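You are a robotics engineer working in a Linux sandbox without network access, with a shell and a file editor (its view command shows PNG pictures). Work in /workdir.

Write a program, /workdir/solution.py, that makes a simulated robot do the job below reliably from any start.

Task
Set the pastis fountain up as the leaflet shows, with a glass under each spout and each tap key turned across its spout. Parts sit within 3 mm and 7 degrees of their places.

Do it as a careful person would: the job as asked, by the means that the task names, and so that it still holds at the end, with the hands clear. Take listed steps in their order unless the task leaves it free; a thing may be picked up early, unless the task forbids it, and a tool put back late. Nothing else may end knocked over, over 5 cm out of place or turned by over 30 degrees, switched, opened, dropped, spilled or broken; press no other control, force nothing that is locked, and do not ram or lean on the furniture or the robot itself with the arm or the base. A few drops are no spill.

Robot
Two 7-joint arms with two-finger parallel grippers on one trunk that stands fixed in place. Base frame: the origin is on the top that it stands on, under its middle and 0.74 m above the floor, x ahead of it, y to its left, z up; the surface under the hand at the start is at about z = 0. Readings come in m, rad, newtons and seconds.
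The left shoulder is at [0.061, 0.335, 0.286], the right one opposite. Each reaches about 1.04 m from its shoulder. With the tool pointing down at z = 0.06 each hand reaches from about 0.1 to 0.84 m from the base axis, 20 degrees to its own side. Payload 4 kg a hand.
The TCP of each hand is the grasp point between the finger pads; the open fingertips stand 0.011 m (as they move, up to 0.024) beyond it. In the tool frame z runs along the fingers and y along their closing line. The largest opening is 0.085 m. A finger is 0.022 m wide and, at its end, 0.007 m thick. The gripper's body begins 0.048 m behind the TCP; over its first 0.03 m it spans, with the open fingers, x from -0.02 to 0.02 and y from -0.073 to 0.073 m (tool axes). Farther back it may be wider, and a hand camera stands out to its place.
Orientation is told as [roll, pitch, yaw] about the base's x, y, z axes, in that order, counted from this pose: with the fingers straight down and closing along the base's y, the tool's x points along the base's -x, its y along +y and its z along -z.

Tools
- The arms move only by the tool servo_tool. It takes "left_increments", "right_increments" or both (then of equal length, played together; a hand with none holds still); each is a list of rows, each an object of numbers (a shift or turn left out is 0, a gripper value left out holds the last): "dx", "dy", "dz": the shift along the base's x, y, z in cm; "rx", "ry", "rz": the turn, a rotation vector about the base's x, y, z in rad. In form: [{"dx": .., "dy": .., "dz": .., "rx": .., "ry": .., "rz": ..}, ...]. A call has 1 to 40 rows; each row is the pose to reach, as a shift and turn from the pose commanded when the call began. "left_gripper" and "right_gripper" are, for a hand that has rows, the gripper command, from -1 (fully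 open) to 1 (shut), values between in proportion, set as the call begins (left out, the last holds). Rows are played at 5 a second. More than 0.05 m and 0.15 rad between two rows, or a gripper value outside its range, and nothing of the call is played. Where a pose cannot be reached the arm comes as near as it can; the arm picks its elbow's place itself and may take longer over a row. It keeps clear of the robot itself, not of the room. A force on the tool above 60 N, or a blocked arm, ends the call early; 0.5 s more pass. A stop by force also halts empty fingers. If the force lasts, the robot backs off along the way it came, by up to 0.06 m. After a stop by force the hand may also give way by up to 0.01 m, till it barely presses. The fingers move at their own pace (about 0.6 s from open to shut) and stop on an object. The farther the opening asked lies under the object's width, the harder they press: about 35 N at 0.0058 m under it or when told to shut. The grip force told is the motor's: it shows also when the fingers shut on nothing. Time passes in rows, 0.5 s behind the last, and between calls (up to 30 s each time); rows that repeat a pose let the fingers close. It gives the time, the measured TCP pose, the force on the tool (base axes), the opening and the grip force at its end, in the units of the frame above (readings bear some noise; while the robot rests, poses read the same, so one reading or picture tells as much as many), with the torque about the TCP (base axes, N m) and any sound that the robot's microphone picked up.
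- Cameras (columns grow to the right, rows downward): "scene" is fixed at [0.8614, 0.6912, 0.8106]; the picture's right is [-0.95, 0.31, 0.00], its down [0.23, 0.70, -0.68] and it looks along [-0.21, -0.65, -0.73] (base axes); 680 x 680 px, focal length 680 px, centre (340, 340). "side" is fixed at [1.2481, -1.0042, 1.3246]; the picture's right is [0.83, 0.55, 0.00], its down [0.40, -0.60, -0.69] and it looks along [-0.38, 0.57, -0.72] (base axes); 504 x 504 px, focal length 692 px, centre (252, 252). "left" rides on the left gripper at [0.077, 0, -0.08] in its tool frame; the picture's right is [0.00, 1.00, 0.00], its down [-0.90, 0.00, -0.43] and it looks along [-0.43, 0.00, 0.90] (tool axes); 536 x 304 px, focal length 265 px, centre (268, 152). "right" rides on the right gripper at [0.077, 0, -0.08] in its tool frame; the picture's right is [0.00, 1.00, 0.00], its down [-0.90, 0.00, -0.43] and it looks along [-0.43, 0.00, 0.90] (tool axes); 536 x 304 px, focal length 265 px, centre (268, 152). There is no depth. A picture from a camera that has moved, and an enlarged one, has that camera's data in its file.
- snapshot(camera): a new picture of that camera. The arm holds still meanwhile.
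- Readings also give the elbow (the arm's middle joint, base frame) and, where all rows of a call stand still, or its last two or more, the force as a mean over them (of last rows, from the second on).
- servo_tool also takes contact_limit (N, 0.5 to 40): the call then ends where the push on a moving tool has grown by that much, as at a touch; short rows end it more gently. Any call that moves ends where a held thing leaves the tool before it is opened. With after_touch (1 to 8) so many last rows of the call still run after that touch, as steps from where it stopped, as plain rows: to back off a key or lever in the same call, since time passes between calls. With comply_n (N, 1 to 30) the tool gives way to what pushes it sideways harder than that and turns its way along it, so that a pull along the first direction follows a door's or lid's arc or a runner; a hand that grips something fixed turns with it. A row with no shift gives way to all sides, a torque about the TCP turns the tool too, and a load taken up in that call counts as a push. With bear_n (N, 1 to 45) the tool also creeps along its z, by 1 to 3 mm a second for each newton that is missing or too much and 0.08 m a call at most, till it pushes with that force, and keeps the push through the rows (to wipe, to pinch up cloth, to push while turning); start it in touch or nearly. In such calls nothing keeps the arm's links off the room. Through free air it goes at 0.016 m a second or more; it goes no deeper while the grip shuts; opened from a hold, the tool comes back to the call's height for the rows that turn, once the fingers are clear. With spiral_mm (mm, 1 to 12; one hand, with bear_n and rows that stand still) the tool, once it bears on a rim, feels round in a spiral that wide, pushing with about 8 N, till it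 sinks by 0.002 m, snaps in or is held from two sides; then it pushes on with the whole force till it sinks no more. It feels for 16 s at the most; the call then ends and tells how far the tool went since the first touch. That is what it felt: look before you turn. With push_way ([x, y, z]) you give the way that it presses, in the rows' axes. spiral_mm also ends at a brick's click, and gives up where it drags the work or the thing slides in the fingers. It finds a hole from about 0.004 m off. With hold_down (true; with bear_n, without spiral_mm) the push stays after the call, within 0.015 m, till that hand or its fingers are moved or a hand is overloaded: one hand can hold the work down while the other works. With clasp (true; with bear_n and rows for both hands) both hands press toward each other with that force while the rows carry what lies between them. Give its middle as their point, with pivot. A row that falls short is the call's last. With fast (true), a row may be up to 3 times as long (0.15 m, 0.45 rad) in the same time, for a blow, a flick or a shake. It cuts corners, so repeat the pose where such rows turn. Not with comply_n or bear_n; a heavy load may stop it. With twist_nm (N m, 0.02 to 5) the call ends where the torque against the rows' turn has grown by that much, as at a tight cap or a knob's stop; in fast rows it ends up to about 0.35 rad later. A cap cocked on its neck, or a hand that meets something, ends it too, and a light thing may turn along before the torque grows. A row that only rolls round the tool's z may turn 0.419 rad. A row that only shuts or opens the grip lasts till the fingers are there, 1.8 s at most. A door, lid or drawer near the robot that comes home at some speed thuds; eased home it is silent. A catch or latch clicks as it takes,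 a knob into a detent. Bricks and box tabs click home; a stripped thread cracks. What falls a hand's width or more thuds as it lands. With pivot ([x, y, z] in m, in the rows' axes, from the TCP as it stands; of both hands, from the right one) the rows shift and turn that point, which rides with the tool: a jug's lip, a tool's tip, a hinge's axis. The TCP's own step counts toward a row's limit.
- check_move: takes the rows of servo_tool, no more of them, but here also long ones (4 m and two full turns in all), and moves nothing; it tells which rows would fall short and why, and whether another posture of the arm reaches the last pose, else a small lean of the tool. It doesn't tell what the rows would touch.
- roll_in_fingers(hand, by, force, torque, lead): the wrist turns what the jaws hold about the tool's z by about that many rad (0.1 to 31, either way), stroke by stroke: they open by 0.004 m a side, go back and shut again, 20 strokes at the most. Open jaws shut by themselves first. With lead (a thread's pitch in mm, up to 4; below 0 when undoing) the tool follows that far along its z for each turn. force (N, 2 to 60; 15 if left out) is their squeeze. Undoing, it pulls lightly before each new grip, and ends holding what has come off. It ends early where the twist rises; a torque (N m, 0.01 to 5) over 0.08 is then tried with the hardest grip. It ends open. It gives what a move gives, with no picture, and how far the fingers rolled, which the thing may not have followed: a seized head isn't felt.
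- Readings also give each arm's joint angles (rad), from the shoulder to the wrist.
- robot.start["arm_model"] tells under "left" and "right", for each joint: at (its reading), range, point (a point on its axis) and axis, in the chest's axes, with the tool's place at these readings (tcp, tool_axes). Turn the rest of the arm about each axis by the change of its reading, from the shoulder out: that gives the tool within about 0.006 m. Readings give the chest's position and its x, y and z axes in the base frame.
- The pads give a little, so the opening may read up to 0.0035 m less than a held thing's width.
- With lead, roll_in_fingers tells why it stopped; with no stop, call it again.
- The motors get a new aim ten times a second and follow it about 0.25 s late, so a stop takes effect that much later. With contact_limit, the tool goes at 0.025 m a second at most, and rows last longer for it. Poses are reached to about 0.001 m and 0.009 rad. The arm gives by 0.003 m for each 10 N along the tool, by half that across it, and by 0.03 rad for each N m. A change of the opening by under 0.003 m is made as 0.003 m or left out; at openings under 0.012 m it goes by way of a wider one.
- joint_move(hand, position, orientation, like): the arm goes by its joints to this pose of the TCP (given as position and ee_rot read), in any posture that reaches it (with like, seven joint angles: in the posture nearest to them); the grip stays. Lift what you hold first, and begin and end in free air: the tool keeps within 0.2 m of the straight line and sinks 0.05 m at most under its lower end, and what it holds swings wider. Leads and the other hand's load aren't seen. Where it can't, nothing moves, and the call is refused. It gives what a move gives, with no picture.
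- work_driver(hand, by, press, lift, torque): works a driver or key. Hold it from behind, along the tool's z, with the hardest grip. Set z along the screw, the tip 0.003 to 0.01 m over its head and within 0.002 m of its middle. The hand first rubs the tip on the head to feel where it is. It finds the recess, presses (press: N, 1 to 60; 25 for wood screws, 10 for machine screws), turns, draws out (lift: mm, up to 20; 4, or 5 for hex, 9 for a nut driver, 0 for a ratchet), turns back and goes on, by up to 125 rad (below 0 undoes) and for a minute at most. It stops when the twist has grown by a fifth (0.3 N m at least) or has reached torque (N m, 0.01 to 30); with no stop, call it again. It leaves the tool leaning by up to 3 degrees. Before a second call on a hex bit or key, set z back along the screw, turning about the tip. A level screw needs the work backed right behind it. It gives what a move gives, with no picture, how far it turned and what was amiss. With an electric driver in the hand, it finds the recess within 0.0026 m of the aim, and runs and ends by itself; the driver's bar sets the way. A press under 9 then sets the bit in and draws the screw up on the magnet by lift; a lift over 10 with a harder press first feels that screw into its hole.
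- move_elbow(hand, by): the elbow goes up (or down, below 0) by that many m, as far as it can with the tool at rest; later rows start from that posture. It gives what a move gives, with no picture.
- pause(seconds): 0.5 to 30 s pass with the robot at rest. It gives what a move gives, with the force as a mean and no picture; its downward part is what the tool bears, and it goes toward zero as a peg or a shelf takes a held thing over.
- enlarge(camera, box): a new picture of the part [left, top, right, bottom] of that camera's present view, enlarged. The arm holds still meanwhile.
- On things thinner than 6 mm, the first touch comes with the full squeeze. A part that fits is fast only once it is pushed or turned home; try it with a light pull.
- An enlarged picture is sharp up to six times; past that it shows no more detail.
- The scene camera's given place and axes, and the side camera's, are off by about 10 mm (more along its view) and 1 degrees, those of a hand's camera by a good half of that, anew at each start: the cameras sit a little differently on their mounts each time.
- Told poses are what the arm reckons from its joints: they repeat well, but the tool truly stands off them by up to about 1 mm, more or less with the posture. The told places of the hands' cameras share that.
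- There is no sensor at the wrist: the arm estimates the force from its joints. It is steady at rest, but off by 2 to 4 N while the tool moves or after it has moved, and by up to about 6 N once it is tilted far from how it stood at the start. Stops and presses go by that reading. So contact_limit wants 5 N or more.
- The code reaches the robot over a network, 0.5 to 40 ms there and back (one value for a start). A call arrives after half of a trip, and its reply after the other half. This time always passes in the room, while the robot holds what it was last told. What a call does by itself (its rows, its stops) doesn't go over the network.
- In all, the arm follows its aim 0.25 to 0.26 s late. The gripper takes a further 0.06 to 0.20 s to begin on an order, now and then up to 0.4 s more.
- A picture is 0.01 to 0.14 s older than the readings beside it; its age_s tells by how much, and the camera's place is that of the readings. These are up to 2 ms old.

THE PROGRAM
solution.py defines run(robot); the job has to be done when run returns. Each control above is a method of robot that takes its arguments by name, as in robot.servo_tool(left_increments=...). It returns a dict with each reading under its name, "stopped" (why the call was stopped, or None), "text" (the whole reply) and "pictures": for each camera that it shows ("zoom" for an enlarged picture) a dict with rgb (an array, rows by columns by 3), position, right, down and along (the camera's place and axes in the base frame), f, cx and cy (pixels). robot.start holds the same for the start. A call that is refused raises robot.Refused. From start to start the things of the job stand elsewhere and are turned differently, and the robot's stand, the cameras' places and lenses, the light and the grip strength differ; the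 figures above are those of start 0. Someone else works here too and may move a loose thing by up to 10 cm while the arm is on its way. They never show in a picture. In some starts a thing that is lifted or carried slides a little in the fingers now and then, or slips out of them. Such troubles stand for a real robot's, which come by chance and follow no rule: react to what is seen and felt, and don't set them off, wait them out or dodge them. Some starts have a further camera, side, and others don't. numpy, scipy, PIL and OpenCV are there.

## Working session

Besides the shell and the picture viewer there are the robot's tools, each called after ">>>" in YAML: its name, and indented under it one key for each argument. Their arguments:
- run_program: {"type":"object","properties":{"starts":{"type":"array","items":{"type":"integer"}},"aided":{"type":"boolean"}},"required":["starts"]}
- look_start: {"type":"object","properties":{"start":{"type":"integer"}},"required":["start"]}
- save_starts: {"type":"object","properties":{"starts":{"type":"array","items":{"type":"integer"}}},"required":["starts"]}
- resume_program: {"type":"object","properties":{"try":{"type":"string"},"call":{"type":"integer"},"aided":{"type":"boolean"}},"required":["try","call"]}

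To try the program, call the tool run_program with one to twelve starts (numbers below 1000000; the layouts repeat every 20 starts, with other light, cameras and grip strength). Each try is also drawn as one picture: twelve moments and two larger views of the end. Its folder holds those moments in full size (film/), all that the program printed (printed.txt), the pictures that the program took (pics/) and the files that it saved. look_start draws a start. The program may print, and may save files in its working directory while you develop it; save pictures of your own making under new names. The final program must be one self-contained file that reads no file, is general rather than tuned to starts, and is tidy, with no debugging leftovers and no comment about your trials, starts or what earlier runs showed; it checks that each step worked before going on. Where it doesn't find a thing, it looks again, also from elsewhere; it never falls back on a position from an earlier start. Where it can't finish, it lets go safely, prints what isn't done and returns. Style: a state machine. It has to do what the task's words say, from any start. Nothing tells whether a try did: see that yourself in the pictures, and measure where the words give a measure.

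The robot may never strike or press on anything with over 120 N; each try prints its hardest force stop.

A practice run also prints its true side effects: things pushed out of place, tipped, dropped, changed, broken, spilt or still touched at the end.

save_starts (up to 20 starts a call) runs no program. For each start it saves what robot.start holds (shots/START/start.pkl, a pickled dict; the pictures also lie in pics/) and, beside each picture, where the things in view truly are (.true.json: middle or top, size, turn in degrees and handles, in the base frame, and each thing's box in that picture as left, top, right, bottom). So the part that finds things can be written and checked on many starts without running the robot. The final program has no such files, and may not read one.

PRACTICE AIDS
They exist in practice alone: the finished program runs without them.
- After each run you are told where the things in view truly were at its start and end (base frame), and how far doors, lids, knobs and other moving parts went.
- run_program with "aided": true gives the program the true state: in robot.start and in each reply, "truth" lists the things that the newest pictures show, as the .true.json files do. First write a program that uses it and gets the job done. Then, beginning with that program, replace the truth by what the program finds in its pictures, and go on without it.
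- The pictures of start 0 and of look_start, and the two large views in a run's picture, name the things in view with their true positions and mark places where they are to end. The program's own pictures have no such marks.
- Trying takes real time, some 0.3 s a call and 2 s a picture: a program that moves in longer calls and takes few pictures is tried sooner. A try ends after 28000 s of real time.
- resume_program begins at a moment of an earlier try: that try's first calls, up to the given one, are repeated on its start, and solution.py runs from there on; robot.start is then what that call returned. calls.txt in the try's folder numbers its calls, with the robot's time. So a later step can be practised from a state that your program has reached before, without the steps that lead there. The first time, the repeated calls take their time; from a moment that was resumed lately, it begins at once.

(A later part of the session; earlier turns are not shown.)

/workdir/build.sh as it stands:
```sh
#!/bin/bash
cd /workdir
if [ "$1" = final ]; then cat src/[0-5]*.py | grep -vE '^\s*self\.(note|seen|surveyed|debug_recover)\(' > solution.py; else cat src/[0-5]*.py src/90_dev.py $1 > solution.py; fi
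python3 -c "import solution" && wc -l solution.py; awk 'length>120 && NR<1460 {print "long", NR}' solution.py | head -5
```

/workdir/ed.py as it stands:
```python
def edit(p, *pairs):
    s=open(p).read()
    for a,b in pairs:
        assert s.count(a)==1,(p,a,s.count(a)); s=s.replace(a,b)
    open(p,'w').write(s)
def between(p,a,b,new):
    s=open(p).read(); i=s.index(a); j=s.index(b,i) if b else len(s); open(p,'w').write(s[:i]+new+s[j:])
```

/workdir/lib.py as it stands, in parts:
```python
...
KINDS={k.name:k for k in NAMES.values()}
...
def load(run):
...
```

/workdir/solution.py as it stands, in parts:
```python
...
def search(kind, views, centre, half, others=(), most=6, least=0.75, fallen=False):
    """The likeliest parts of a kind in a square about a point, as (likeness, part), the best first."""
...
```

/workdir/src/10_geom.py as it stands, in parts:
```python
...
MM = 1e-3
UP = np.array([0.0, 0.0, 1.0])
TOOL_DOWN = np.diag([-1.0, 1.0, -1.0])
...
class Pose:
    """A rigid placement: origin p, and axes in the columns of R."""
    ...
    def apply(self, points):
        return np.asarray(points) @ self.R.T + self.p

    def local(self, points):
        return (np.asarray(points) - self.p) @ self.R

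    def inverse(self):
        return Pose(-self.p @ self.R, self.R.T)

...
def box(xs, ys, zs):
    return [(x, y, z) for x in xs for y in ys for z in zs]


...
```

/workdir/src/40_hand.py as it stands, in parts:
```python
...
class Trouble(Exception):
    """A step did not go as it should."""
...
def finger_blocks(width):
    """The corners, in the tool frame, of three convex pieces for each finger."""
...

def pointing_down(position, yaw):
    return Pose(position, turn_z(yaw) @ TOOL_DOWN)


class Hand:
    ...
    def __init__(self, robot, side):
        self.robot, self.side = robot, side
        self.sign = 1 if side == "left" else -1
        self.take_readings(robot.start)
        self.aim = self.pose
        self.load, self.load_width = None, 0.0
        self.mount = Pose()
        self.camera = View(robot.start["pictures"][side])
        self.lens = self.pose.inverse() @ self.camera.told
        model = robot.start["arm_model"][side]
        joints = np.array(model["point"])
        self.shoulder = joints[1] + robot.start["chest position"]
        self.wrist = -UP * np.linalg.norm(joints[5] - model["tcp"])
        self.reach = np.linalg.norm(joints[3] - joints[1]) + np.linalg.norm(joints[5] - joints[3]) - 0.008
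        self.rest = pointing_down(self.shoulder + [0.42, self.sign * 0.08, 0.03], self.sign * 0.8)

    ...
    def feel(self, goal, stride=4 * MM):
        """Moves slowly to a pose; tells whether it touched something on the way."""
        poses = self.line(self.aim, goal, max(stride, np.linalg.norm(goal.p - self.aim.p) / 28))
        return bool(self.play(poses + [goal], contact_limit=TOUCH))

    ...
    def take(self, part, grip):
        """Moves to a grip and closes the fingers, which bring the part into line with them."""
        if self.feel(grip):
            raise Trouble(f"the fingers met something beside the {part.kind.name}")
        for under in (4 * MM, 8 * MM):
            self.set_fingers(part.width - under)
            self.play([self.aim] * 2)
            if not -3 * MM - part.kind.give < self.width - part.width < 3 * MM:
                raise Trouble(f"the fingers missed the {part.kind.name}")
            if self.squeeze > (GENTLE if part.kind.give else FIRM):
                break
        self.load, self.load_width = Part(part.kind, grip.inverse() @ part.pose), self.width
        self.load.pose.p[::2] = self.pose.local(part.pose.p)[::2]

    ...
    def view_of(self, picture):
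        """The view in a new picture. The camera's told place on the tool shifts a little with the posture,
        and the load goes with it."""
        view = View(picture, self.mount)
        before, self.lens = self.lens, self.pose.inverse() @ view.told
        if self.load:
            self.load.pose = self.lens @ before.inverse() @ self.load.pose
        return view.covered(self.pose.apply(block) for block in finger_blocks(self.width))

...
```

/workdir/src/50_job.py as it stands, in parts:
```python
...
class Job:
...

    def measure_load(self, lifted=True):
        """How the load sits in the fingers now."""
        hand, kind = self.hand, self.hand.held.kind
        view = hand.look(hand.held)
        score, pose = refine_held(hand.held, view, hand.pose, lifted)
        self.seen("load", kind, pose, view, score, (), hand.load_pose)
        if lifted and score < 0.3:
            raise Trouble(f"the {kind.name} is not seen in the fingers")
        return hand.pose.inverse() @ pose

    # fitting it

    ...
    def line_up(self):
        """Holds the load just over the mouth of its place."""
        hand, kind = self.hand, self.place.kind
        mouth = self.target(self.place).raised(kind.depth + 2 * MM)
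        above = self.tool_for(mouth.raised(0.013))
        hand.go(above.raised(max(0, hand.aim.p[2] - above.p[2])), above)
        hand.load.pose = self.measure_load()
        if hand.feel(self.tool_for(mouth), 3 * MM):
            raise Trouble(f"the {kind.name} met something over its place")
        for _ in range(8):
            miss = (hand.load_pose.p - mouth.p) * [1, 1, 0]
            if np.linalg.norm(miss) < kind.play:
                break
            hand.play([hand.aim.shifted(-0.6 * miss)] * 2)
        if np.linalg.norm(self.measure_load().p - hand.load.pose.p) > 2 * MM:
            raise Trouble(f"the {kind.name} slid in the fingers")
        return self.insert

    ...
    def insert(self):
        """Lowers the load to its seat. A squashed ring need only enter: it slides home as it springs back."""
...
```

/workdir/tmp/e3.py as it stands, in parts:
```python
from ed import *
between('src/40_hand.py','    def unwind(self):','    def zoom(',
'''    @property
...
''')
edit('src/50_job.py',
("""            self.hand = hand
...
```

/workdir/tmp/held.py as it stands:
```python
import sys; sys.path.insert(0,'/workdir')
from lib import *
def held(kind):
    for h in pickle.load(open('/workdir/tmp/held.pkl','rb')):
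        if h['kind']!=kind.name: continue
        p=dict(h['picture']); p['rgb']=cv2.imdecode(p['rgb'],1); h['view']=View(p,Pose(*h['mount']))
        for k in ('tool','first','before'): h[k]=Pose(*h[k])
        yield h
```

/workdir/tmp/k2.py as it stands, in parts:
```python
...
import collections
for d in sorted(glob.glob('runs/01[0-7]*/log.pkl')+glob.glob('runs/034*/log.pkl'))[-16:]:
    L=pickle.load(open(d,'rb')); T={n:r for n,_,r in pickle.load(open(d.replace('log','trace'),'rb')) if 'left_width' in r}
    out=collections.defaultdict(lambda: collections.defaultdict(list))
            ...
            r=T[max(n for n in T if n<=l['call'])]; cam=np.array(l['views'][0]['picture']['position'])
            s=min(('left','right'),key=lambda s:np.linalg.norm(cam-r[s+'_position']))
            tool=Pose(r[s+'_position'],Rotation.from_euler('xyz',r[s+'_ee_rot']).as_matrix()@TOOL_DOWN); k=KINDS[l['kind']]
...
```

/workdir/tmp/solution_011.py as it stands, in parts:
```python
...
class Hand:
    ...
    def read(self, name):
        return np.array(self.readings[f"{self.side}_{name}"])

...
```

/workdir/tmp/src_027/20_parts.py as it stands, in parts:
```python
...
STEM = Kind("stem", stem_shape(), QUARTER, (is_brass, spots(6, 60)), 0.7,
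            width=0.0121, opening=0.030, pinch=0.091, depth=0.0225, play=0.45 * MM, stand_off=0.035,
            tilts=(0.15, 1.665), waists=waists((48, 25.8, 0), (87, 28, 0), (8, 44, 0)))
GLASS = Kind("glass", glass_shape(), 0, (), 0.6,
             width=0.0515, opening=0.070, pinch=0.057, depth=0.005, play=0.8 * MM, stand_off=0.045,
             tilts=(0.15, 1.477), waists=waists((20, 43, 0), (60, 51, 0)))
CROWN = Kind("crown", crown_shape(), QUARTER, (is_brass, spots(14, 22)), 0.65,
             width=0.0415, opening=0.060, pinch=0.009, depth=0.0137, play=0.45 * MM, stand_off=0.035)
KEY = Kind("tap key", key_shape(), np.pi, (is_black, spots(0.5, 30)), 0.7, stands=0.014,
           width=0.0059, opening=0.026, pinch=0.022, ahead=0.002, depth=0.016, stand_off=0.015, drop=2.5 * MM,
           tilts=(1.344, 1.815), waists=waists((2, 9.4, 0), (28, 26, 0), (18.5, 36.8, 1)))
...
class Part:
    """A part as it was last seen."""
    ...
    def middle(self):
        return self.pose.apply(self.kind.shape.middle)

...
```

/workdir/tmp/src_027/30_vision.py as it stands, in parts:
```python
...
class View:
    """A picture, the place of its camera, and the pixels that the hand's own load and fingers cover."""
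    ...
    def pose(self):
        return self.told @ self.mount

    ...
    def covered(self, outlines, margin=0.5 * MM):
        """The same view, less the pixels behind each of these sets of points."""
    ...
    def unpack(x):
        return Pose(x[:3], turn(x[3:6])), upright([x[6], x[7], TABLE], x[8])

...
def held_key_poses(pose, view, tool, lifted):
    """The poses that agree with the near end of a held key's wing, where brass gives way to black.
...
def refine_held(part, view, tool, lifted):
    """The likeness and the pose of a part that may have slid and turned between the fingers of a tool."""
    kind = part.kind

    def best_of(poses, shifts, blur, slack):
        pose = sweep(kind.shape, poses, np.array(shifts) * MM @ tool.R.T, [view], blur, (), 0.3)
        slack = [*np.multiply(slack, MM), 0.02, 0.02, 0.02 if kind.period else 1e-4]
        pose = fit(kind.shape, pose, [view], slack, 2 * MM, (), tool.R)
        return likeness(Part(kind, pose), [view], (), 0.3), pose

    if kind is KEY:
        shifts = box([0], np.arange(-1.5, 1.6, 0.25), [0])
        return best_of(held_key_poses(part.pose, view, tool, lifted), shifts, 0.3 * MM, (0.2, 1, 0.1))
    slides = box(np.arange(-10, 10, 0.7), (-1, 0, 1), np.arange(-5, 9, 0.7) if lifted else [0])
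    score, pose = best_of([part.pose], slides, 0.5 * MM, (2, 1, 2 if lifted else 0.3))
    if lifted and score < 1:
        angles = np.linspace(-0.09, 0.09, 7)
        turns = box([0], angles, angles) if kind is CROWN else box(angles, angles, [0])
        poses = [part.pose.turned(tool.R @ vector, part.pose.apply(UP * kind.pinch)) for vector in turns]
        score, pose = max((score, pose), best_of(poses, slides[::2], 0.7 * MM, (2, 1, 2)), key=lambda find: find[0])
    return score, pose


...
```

```bash
cd /workdir && cat > tmp/e4.py <<'E'
from ed import *
edit('src/30_vision.py',
("""        shifts = box([0], np.arange(-1.5, 1.6, 0.25), [0])
        return best_of(held_key_poses(part.pose, view, tool, lifted), shifts, 0.3 * MM, (0.2, 1, 0.1))
""","""        shifts = box([0], np.arange(-1.5, 1.6, 0.25) if lifted else [0], [0])
        slack = (0.2, 1 if lifted else 0.02, 0.1)
        return best_of(held_key_poses(part.pose, view, tool, lifted), shifts, 0.3 * MM, slack)
"""))
edit('src/40_hand.py',
("""        self.mount = Pose()
""","""        self.mount = Pose()         # of the camera, against its told place
        self.middle = np.zeros(3)   # between the fingers, in the tool frame, as that camera sees it
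"""),
("""        if self.feel(grip):
""","""        grip = grip @ Pose(-self.middle)
        if self.feel(grip):
"""),
("self.pose.apply(block) for block in","self.pose.apply(block + self.middle) for block in"))
edit('src/50_job.py',
("""            raise Trouble(f"the {kind.name} is not seen in the fingers")
""","""            raise Trouble(f"the {kind.name} is not seen in the fingers")
        if lifted and score > 0.9 and kind in (STEM, GLASS, CROWN):
            hand.middle[1] = np.clip(hand.pose.local(pose.apply(UP * kind.pinch))[1], -2 * MM, 2 * MM)
"""))
E
PYTHONPATH=. python3 tmp/e4.py; cat > tmp/k3.py <<'E'
import sys; sys.path.insert(0,'.')
from lib import *
S=[]
for d in sorted(glob.glob('runs/01[1-7]*/log.pkl')+glob.glob('runs/034*/log.pkl')):
    L=pickle.load(open(d,'rb')); T={n:r for n,_,r in pickle.load(open(d.replace('log','trace'),'rb')) if 'left_width' in r}
    mid={'left':0,'right':0}; cur=None
    for l in L:
        if l['tag']!='load': continue
        r=T[max(n for n in T if n<=l['call'])]; cam=np.array(l['views'][0]['picture']['position'])
        s=min(('left','right'),key=lambda s:np.linalg.norm(cam-r[s+'_position']))
        tool=Pose(r[s+'_position'],Rotation.from_euler('xyz',r[s+'_ee_rot']).as_matrix()@TOOL_DOWN); k=KINDS[l['kind']]; p=Pose(*l['pose'])
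        if k in (STEM,GLASS,CROWN) and l['score']>0.9 and p.p[2]>0.02: mid[s]=tool.local(p.apply(UP*k.pinch))[1]
        if k is not KEY or tool.R[2,2]>-0.99: continue
        v=unpack(l['views'][0]); v=View(v.picture,v.mount).covered(tool.apply(b+[0,mid[s],0]) for b in finger_blocks(r[s+'_width']))
        lifted=p.p[2]>0.1; b=tool.inverse()@Pose(*l['before'])
        if not lifted or cur is None or (l['before'][0][2]>0.14 and abs(b.p[1]-mid[s])>0.001): b.p[1]=mid[s]
        sc,q=refine_held(Part(KEY,tool@b),v,tool,lifted); cur=1
        if lifted:
            S.append((l['score'],sc,(tool.local(q.p)[1]-mid[s])*1000))
            if min(sc,l['score'])<0.45: print(d[5:-8],l['call'],s[0],round(l['score'],2),round(sc,2),round(S[-1][2],1),(tool.local(q.p)-b.p).round(4)*1000)
S=np.array(S); print(len(S)); print(np.percentile(S,[0,2,10,50,90,98,100],axis=0).round(2).T)
E
timeout 550 python3 tmp/k3.py
```

```text
011_start21 231 r 0.31 0.33 -0.0 [-0.1  0.4  0.1]
011_start21 238 r 0.26 0.3 -0.1 [-0.7  0.3  1. ]
011_start21 243 r 0.42 0.67 0.2 [-1.1  0.6  1.7]
011_start21 245 r 0.21 0.23 -0.2 [-0.1 -0.3  0.2]
011_start21 250 r 0.35 0.48 -0.4 [-0.3 -0.4  0.4]
011_start21 252 r 0.27 0.28 -0.4 [ 0.2 -0.1  0.5]
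011_start21 257 r 0.21 0.27 -0.2 [-0.3  0.1  0.5]
011_start21 262 r 0.21 0.3 -0.4 [-0.3 -0.1  0.5]
011_start21 267 r 0.22 0.24 -0.3 [-0.2 -0.   0.4]
011_start21 272 r 0.18 0.24 -0.3 [-0.3  0.   0.5]
011_start21 277 r 0.22 0.25 -0.4 [-0.2 -0.1  0.4]
011_start21 282 r 0.17 0.2 -0.5 [-0.3 -0.1  0.5]
011_start23 184 l 0.42 0.44 0.6 [-0.5  0.5 -0. ]
012_start25 271 l 0.41 0.3 0.5 [1.6 1.4 2.6]
012_start26 246 l 0.6 0.43 -0.5 [-0.4 -0.2  0. ]
013_start31 301 l 0.36 0.34 0.5 [-0.1  0.  -0. ]
016_start36 300 l 0.62 0.31 0.9 [-0.6  0.2  0. ]
034_start52 196 l 0.11 0.97 0.1 [0.  0.1 0. ]
034_start52 201 l 0.19 0.87 -0.1 [-0.  -0.1  0. ]
034_start52 206 l 0.06 0.88 -0.2 [ 0.  -0.2  0. ]
034_start52 236 l 0.37 0.53 0.0 [-0.3  0.1  0. ]
165
[[ 0.06  0.19  0.41  0.91  1.07  1.1   1.14]
 [ 0.2   0.24  0.49  0.92  1.07  1.12  1.14]
 [-1.81 -1.46 -0.55  0.07  0.64  1.3   2.39]]
```

```bash
cd /workdir && sed -e "s/^S=\[\]/S=[]; ims=[]/" -e "s/            if min(sc,l\['score'\])<0.45: print.*/            if sc<0.45 and l['call'] not in (238,257,262,267,272,277,252):\n                im=draw(v,KEY.shape,q,scale=2)[0:440,336:736]; cv2.putText(im,f\"{d[5:-8]} {l['call']} {sc:.2f}\",(2,14),0,0.5,(0,255,0),1); ims.append(im)/" tmp/k3.py > tmp/k4.py; cat >> tmp/k4.py <<'E'
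ims=(ims+ims)[:8]; cv2.imwrite('tmp/m.png',np.vstack([np.hstack(ims[:4]),np.hstack(ims[4:8])]))
E
timeout 550 python3 tmp/k4.py >/dev/null
```

```text
(no output)
```

View /workdir/tmp/m.png

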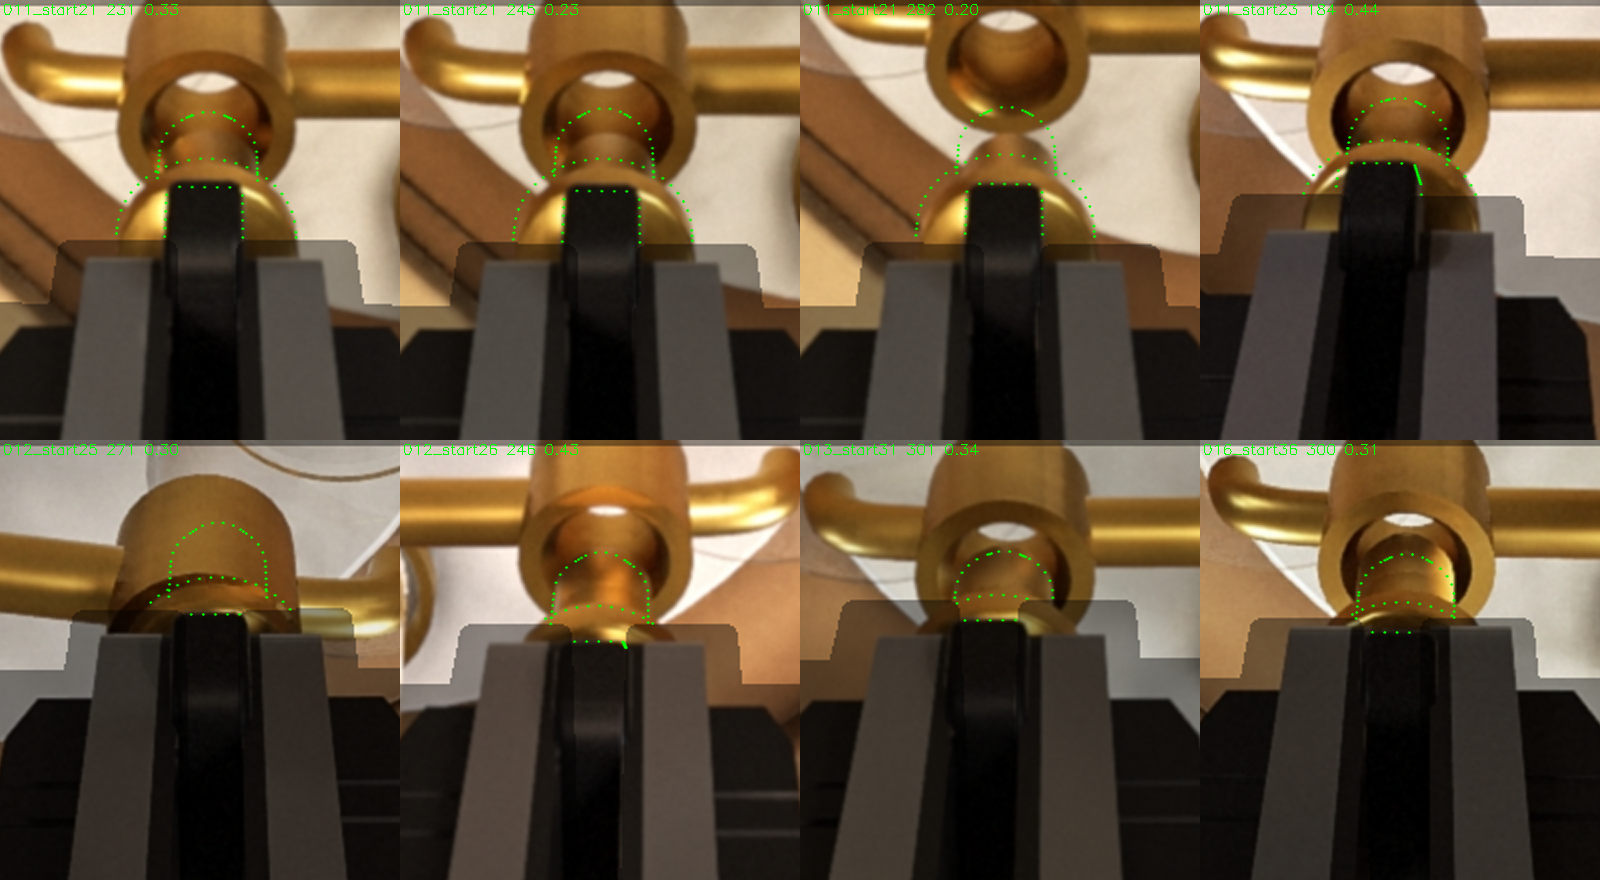

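```bash
cd /workdir && cat > tmp/e5.py <<'E'
from ed import *
edit('src/50_job.py',
("    def measure_load(self, lifted=True):","    def measure_load(self, lifted=True, least=0.3):"),
("        if lifted and score < 0.3:","        if lifted and score < least:"),
("self.measure_load().p - hand.load.pose.p","self.measure_load(least=0.1).p - hand.load.pose.p"))
E
PYTHONPATH=. python3 tmp/e5.py; ./build.sh
```

```text
1626 solution.py
```

>>> run_program:
  starts: [52,36,25,98]
  aided: true

```text
start 52: the program ran to its end; ended at 557 s after 380 calls; force stops 0; side effects: none; picture: runs/035_start52/film.png
truly, at the start (base frame, m): fountain foot middle [0.608, 0.056, 0.021], turned 93.0 degrees; fountain stem middle [0.69, -0.147, 0.063], turned 92.0 degrees; pastis glass middle [0.459, 0.413, 0.049], turned 93.0 degrees; pastis glass middle [0.696, -0.325, 0.049], turned 92.0 degrees; pastis glass middle [0.693, -0.235, 0.049], turned 92.0 degrees; pastis glass middle [0.549, 0.417, 0.049], turned 93.0 degrees; tap crown middle [0.548, -0.19, 0.035], turned 92.0 degrees; tap key middle [0.668, 0.427, 0.033], turned 93.0 degrees; tap key middle [0.613, -0.323, 0.033], turned 92.0 degrees; tap key middle [0.553, -0.325, 0.033], turned 92.0 degrees; tap key middle [0.641, 0.366, 0.033], turned 93.0 degrees; red seal middle [0.483, -0.318, 0.025], turned 92.0 degrees; glass globe middle [0.49, 0.279, 0.067], turned 93.0 degrees; ice strainer middle [0.603, 0.249, 0.033], turned 93.0 degrees; fountain lid middle [0.679, 0.297, 0.03], turned 93.0 degrees; fountain leaflet middle [0.283, -0.157, 0.133], turned 80.0 degrees
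truly, at the end (base frame, m): fountain foot middle [0.608, 0.056, 0.021], turned 93.0 degrees; fountain stem middle [0.609, 0.056, 0.071], turned 93.0 degrees; pastis glass middle [0.662, 0.115, 0.053], turned 92.0 degrees; pastis glass middle [0.555, -0.004, 0.053], turned 92.0 degrees; pastis glass middle [0.668, 0.003, 0.053], turned 93.0 degrees; pastis glass middle [0.549, 0.109, 0.053], turned 114.0 degrees; tap crown middle [0.608, 0.056, 0.131], turned 92.0 degrees; tap key middle [0.565, 0.097, 0.135], turned 47.0 degrees; tap key middle [0.652, 0.014, 0.135], turned 48.0 degrees; tap key middle [0.567, 0.012, 0.135], turned 137.0 degrees; tap key middle [0.65, 0.1, 0.135], turned 136.0 degrees; red seal middle [0.608, 0.056, 0.136], turned 92.0 degrees; glass globe middle [0.608, 0.056, 0.193], turned 92.0 degrees; ice strainer middle [0.609, 0.056, 0.241], turned 92.0 degrees; fountain lid middle [0.608, 0.056, 0.271], turned 93.0 degrees; dark fountain parts board middle [0.568, 0.328, 0.015], turned 93.0 degrees
The fountain is set up.

start 36: the program ran to its end; ended at 549 s after 374 calls; force stops 0; side effects: none; picture: runs/035_start36/film.png
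truly, at the start (base frame, m): fountain foot middle [0.565, 0.04, 0.021], turned 87.0 degrees; fountain stem middle [0.697, -0.164, 0.063], turned 89.0 degrees; pastis glass middle [0.473, 0.424, 0.049], turned 94.0 degrees; pastis glass middle [0.693, -0.342, 0.049], turned 89.0 degrees; pastis glass middle [0.695, -0.252, 0.049], turned 89.0 degrees; pastis glass middle [0.563, 0.429, 0.049], turned 94.0 degrees; tap crown middle [0.553, -0.199, 0.035], turned 89.0 degrees; tap key middle [0.682, 0.442, 0.033], turned 94.0 degrees; tap key middle [0.61, -0.335, 0.033], turned 89.0 degrees; tap key middle [0.55, -0.334, 0.033], turned 89.0 degrees; tap key middle [0.656, 0.381, 0.033], turned 94.0 degrees; red seal middle [0.481, -0.322, 0.025], turned 89.0 degrees; glass globe middle [0.507, 0.29, 0.067], turned 94.0 degrees; ice strainer middle [0.621, 0.263, 0.033], turned 94.0 degrees; fountain lid middle [0.696, 0.312, 0.03], turned 94.0 degrees; fountain leaflet middle [0.316, -0.158, 0.133], turned 93.0 degrees
truly, at the end (base frame, m): fountain foot middle [0.565, 0.04, 0.021], turned 87.0 degrees; fountain stem middle [0.565, 0.04, 0.071], turned 87.0 degrees; pastis glass middle [0.511, 0.099, 0.053], turned 116.0 degrees; pastis glass middle [0.506, -0.013, 0.053], turned 89.0 degrees; pastis glass middle [0.619, -0.019, 0.053], turned 89.0 degrees; pastis glass middle [0.625, 0.093, 0.053], turned 94.0 degrees; tap crown middle [0.566, 0.04, 0.131], turned 87.0 degrees; tap key middle [0.525, 0.085, 0.135], turned 42.0 degrees; tap key middle [0.607, -0.004, 0.135], turned 42.0 degrees; tap key middle [0.521, -0.001, 0.135], turned 132.0 degrees; tap key middle [0.61, 0.081, 0.135], turned 132.0 degrees; red seal middle [0.566, 0.041, 0.136],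 turned 89.0 degrees; glass globe middle [0.566, 0.04, 0.193], turned 94.0 degrees; ice strainer middle [0.566, 0.04, 0.241], turned 93.0 degrees; fountain lid middle [0.566, 0.04, 0.271], turned 94.0 degrees; dark fountain parts board middle [0.584, 0.341, 0.015], turned 94.0 degrees
The fountain is set up.

start 25: the program ran to its end; ended at 534 s after 363 calls; force stops 0; side effects: none; picture: runs/035_start25/film.png
truly, at the start (base frame, m): fountain foot middle [0.572, 0.052, 0.021], turned 97.0 degrees; fountain stem middle [0.69, -0.145, 0.063], turned 89.0 degrees; pastis glass middle [0.479, 0.442, 0.049], turned 91.0 degrees; pastis glass middle [0.687, -0.323, 0.049], turned 89.0 degrees; pastis glass middle [0.689, -0.233, 0.049], turned 89.0 degrees; pastis glass middle [0.569, 0.442, 0.049], turned 91.0 degrees; tap crown middle [0.547, -0.181, 0.035], turned 89.0 degrees; tap key middle [0.689, 0.449, 0.033], turned 91.0 degrees; tap key middle [0.604, -0.317, 0.033], turned 89.0 degrees; tap key middle [0.544, -0.316, 0.033], turned 89.0 degrees; tap key middle [0.659, 0.388, 0.033], turned 91.0 degrees; red seal middle [0.475, -0.305, 0.025], turned 89.0 degrees; glass globe middle [0.505, 0.307, 0.067], turned 91.0 degrees; ice strainer middle [0.618, 0.273, 0.033], turned 91.0 degrees; fountain lid middle [0.695, 0.318, 0.03], turned 91.0 degrees; fountain leaflet middle [0.31, -0.11, 0.133], turned 94.0 degrees
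truly, at the end (base frame, m): fountain foot middle [0.572, 0.052, 0.021], turned 97.0 degrees; fountain stem middle [0.572, 0.053, 0.071], turned 97.0 degrees; pastis glass middle [0.509, 0.102, 0.053], turned 91.0 degrees; pastis glass middle [0.523, -0.011, 0.053], turned 89.0 degrees; pastis glass middle [0.635, 0.004, 0.053], turned 89.0 degrees; pastis glass middle [0.621, 0.115, 0.053], turned 113.0 degrees; tap crown middle [0.573, 0.053, 0.131], turned 97.0 degrees; tap key middle [0.526, 0.09, 0.135], turned 51.0 degrees; tap key middle [0.619, 0.016, 0.135], turned 53.0 degrees; tap key middle [0.536, 0.006, 0.135], turned 142.0 degrees; tap key middle [0.609, 0.1, 0.135], turned 142.0 degrees; red seal middle [0.573, 0.053, 0.136], turned 88.0 degrees; glass globe middle [0.572, 0.053, 0.193], turned 91.0 degrees; ice strainer middle [0.572, 0.052, 0.241], turned 91.0 degrees; fountain lid middle [0.572, 0.053, 0.271], turned 91.0 degrees; dark fountain parts board middle [0.585, 0.353, 0.015], turned 91.0 degrees
The fountain is set up.

start 98: the program ran to its end; ended at 662 s after 412 calls; force stops 0; side effects: none; picture: runs/035_start98/film.png
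truly, at the start (base frame, m): fountain foot middle [0.584, 0.036, 0.021], turned 92.0 degrees; fountain stem middle [0.687, -0.15, 0.063], turned 91.0 degrees; pastis glass middle [0.491, 0.404, 0.049], turned 87.0 degrees; pastis glass middle [0.689, -0.328, 0.049], turned 91.0 degrees; pastis glass middle [0.688, -0.238, 0.049], turned 91.0 degrees; pastis glass middle [0.581, 0.4, 0.049], turned 87.0 degrees; tap crown middle [0.545, -0.19, 0.035], turned 91.0 degrees; tap key middle [0.701, 0.399, 0.033], turned 87.0 degrees; tap key middle [0.606, -0.324, 0.033], turned 91.0 degrees; tap key middle [0.546, -0.325, 0.033], turned 91.0 degrees; tap key middle [0.668, 0.341, 0.033], turned 87.0 degrees; red seal middle [0.476, -0.315, 0.025], turned 91.0 degrees; glass globe middle [0.509, 0.268, 0.067], turned 87.0 degrees; ice strainer middle [0.62, 0.228, 0.033], turned 87.0 degrees; fountain lid middle [0.7, 0.268, 0.03], turned 87.0 degrees; fountain leaflet middle [0.296, -0.118, 0.133], turned 81.0 degrees
truly, at the end (base frame, m): fountain foot middle [0.584, 0.036, 0.021], turned 92.0 degrees; fountain stem middle [0.584, 0.036, 0.071], turned 91.0 degrees; pastis glass middle [0.526, 0.091, 0.053], turned 87.0 degrees; pastis glass middle [0.53, -0.022, 0.053], turned 91.0 degrees; pastis glass middle [0.642, -0.019, 0.053], turned 99.0 degrees; pastis glass middle [0.638, 0.094, 0.053], turned 111.0 degrees; tap crown middle [0.584, 0.036, 0.131], turned 92.0 degrees; tap key middle [0.54, 0.077, 0.135], turned 47.0 degrees; tap key middle [0.628, -0.005, 0.135], turned 47.0 degrees; tap key middle [0.543, -0.008, 0.135], turned 137.0 degrees; tap key middle [0.625, 0.079, 0.135], turned 136.0 degrees; red seal middle [0.583, 0.036, 0.136], turned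 91.0 degrees; glass globe middle [0.585, 0.036, 0.193], turned 87.0 degrees; ice strainer middle [0.584, 0.036, 0.241], turned 87.0 degrees; fountain lid middle [0.584, 0.036, 0.271], turned 87.0 degrees; dark fountain parts board middle [0.591, 0.309, 0.015], turned 87.0 degrees
   |84| stopped in row 5 (right hand): the held thing left the tool; the commanded pose is now the measured one
carry: the glass has left the fingers
   at call 84
   |189| heard: thud
   |189| stopped in row 7 (right hand): the held thing left the tool; the commanded pose is now the measured one
carry: the crown has left the fingers
   at call 189
The fountain is set up.
```

```bash
cd /workdir && grep -hE 'load tap key' runs/035*/notes.txt | awk '{print $6}' | sort -n | tr '\n' ' '; echo; grep -h insert runs/035*/notes.txt | tr -d '[]' | awk '{d=sqrt($4*$4+$5*$5); if(d>m)m=d; n++; s+=d} END{print n, s/n, m}'; ./build.sh final && cp solution.py tmp/final_v3.py && python3 - <<'E'
import ast,re,collections
src=open('solution.py').read(); t=ast.parse(src)
names=collections.Counter(re.findall(r'[A-Za-z_]\w*',src))
defs=[n.name for n in ast.walk(t) if isinstance(n,(ast.FunctionDef,ast.ClassDef))]+[x.id for n in ast.walk(t) for x in ast.walk(n) if isinstance(n,ast.Assign) and isinstance(x,ast.Name) and isinstance(x.ctx,ast.Store)]
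print('used once:',sorted({d for d in defs if names[d]<2}))
print([l.strip() for l in src.split('\n') if re.search(r'print|start \d|trial|run \d|TODO|debug',l)])
print(max(map(len,src.split('\n'))))
E
```

```text
0.39 0.39 0.4 0.41 0.43 0.44 0.44 0.45 0.5 0.52 0.56 0.58 0.59 0.62 0.64 0.64 0.7 0.81 0.81 0.82 0.83 0.84 0.9 0.9 0.92 0.92 0.93 0.94 0.95 0.98 0.98 0.98 0.98 0.99 0.99 1.0 1.0 1.01 1.03 1.05 1.06 1.06 1.06 1.07 1.1 1.1 1.14 1.17 
56 0.465479 1.12529
1563 solution.py
used once: ['__matmul__']
['print(f"{state.__name__}: {trouble}")', 'print("Not done: " + ", ".join(left) if left else "The fountain is set up.")']
120
```

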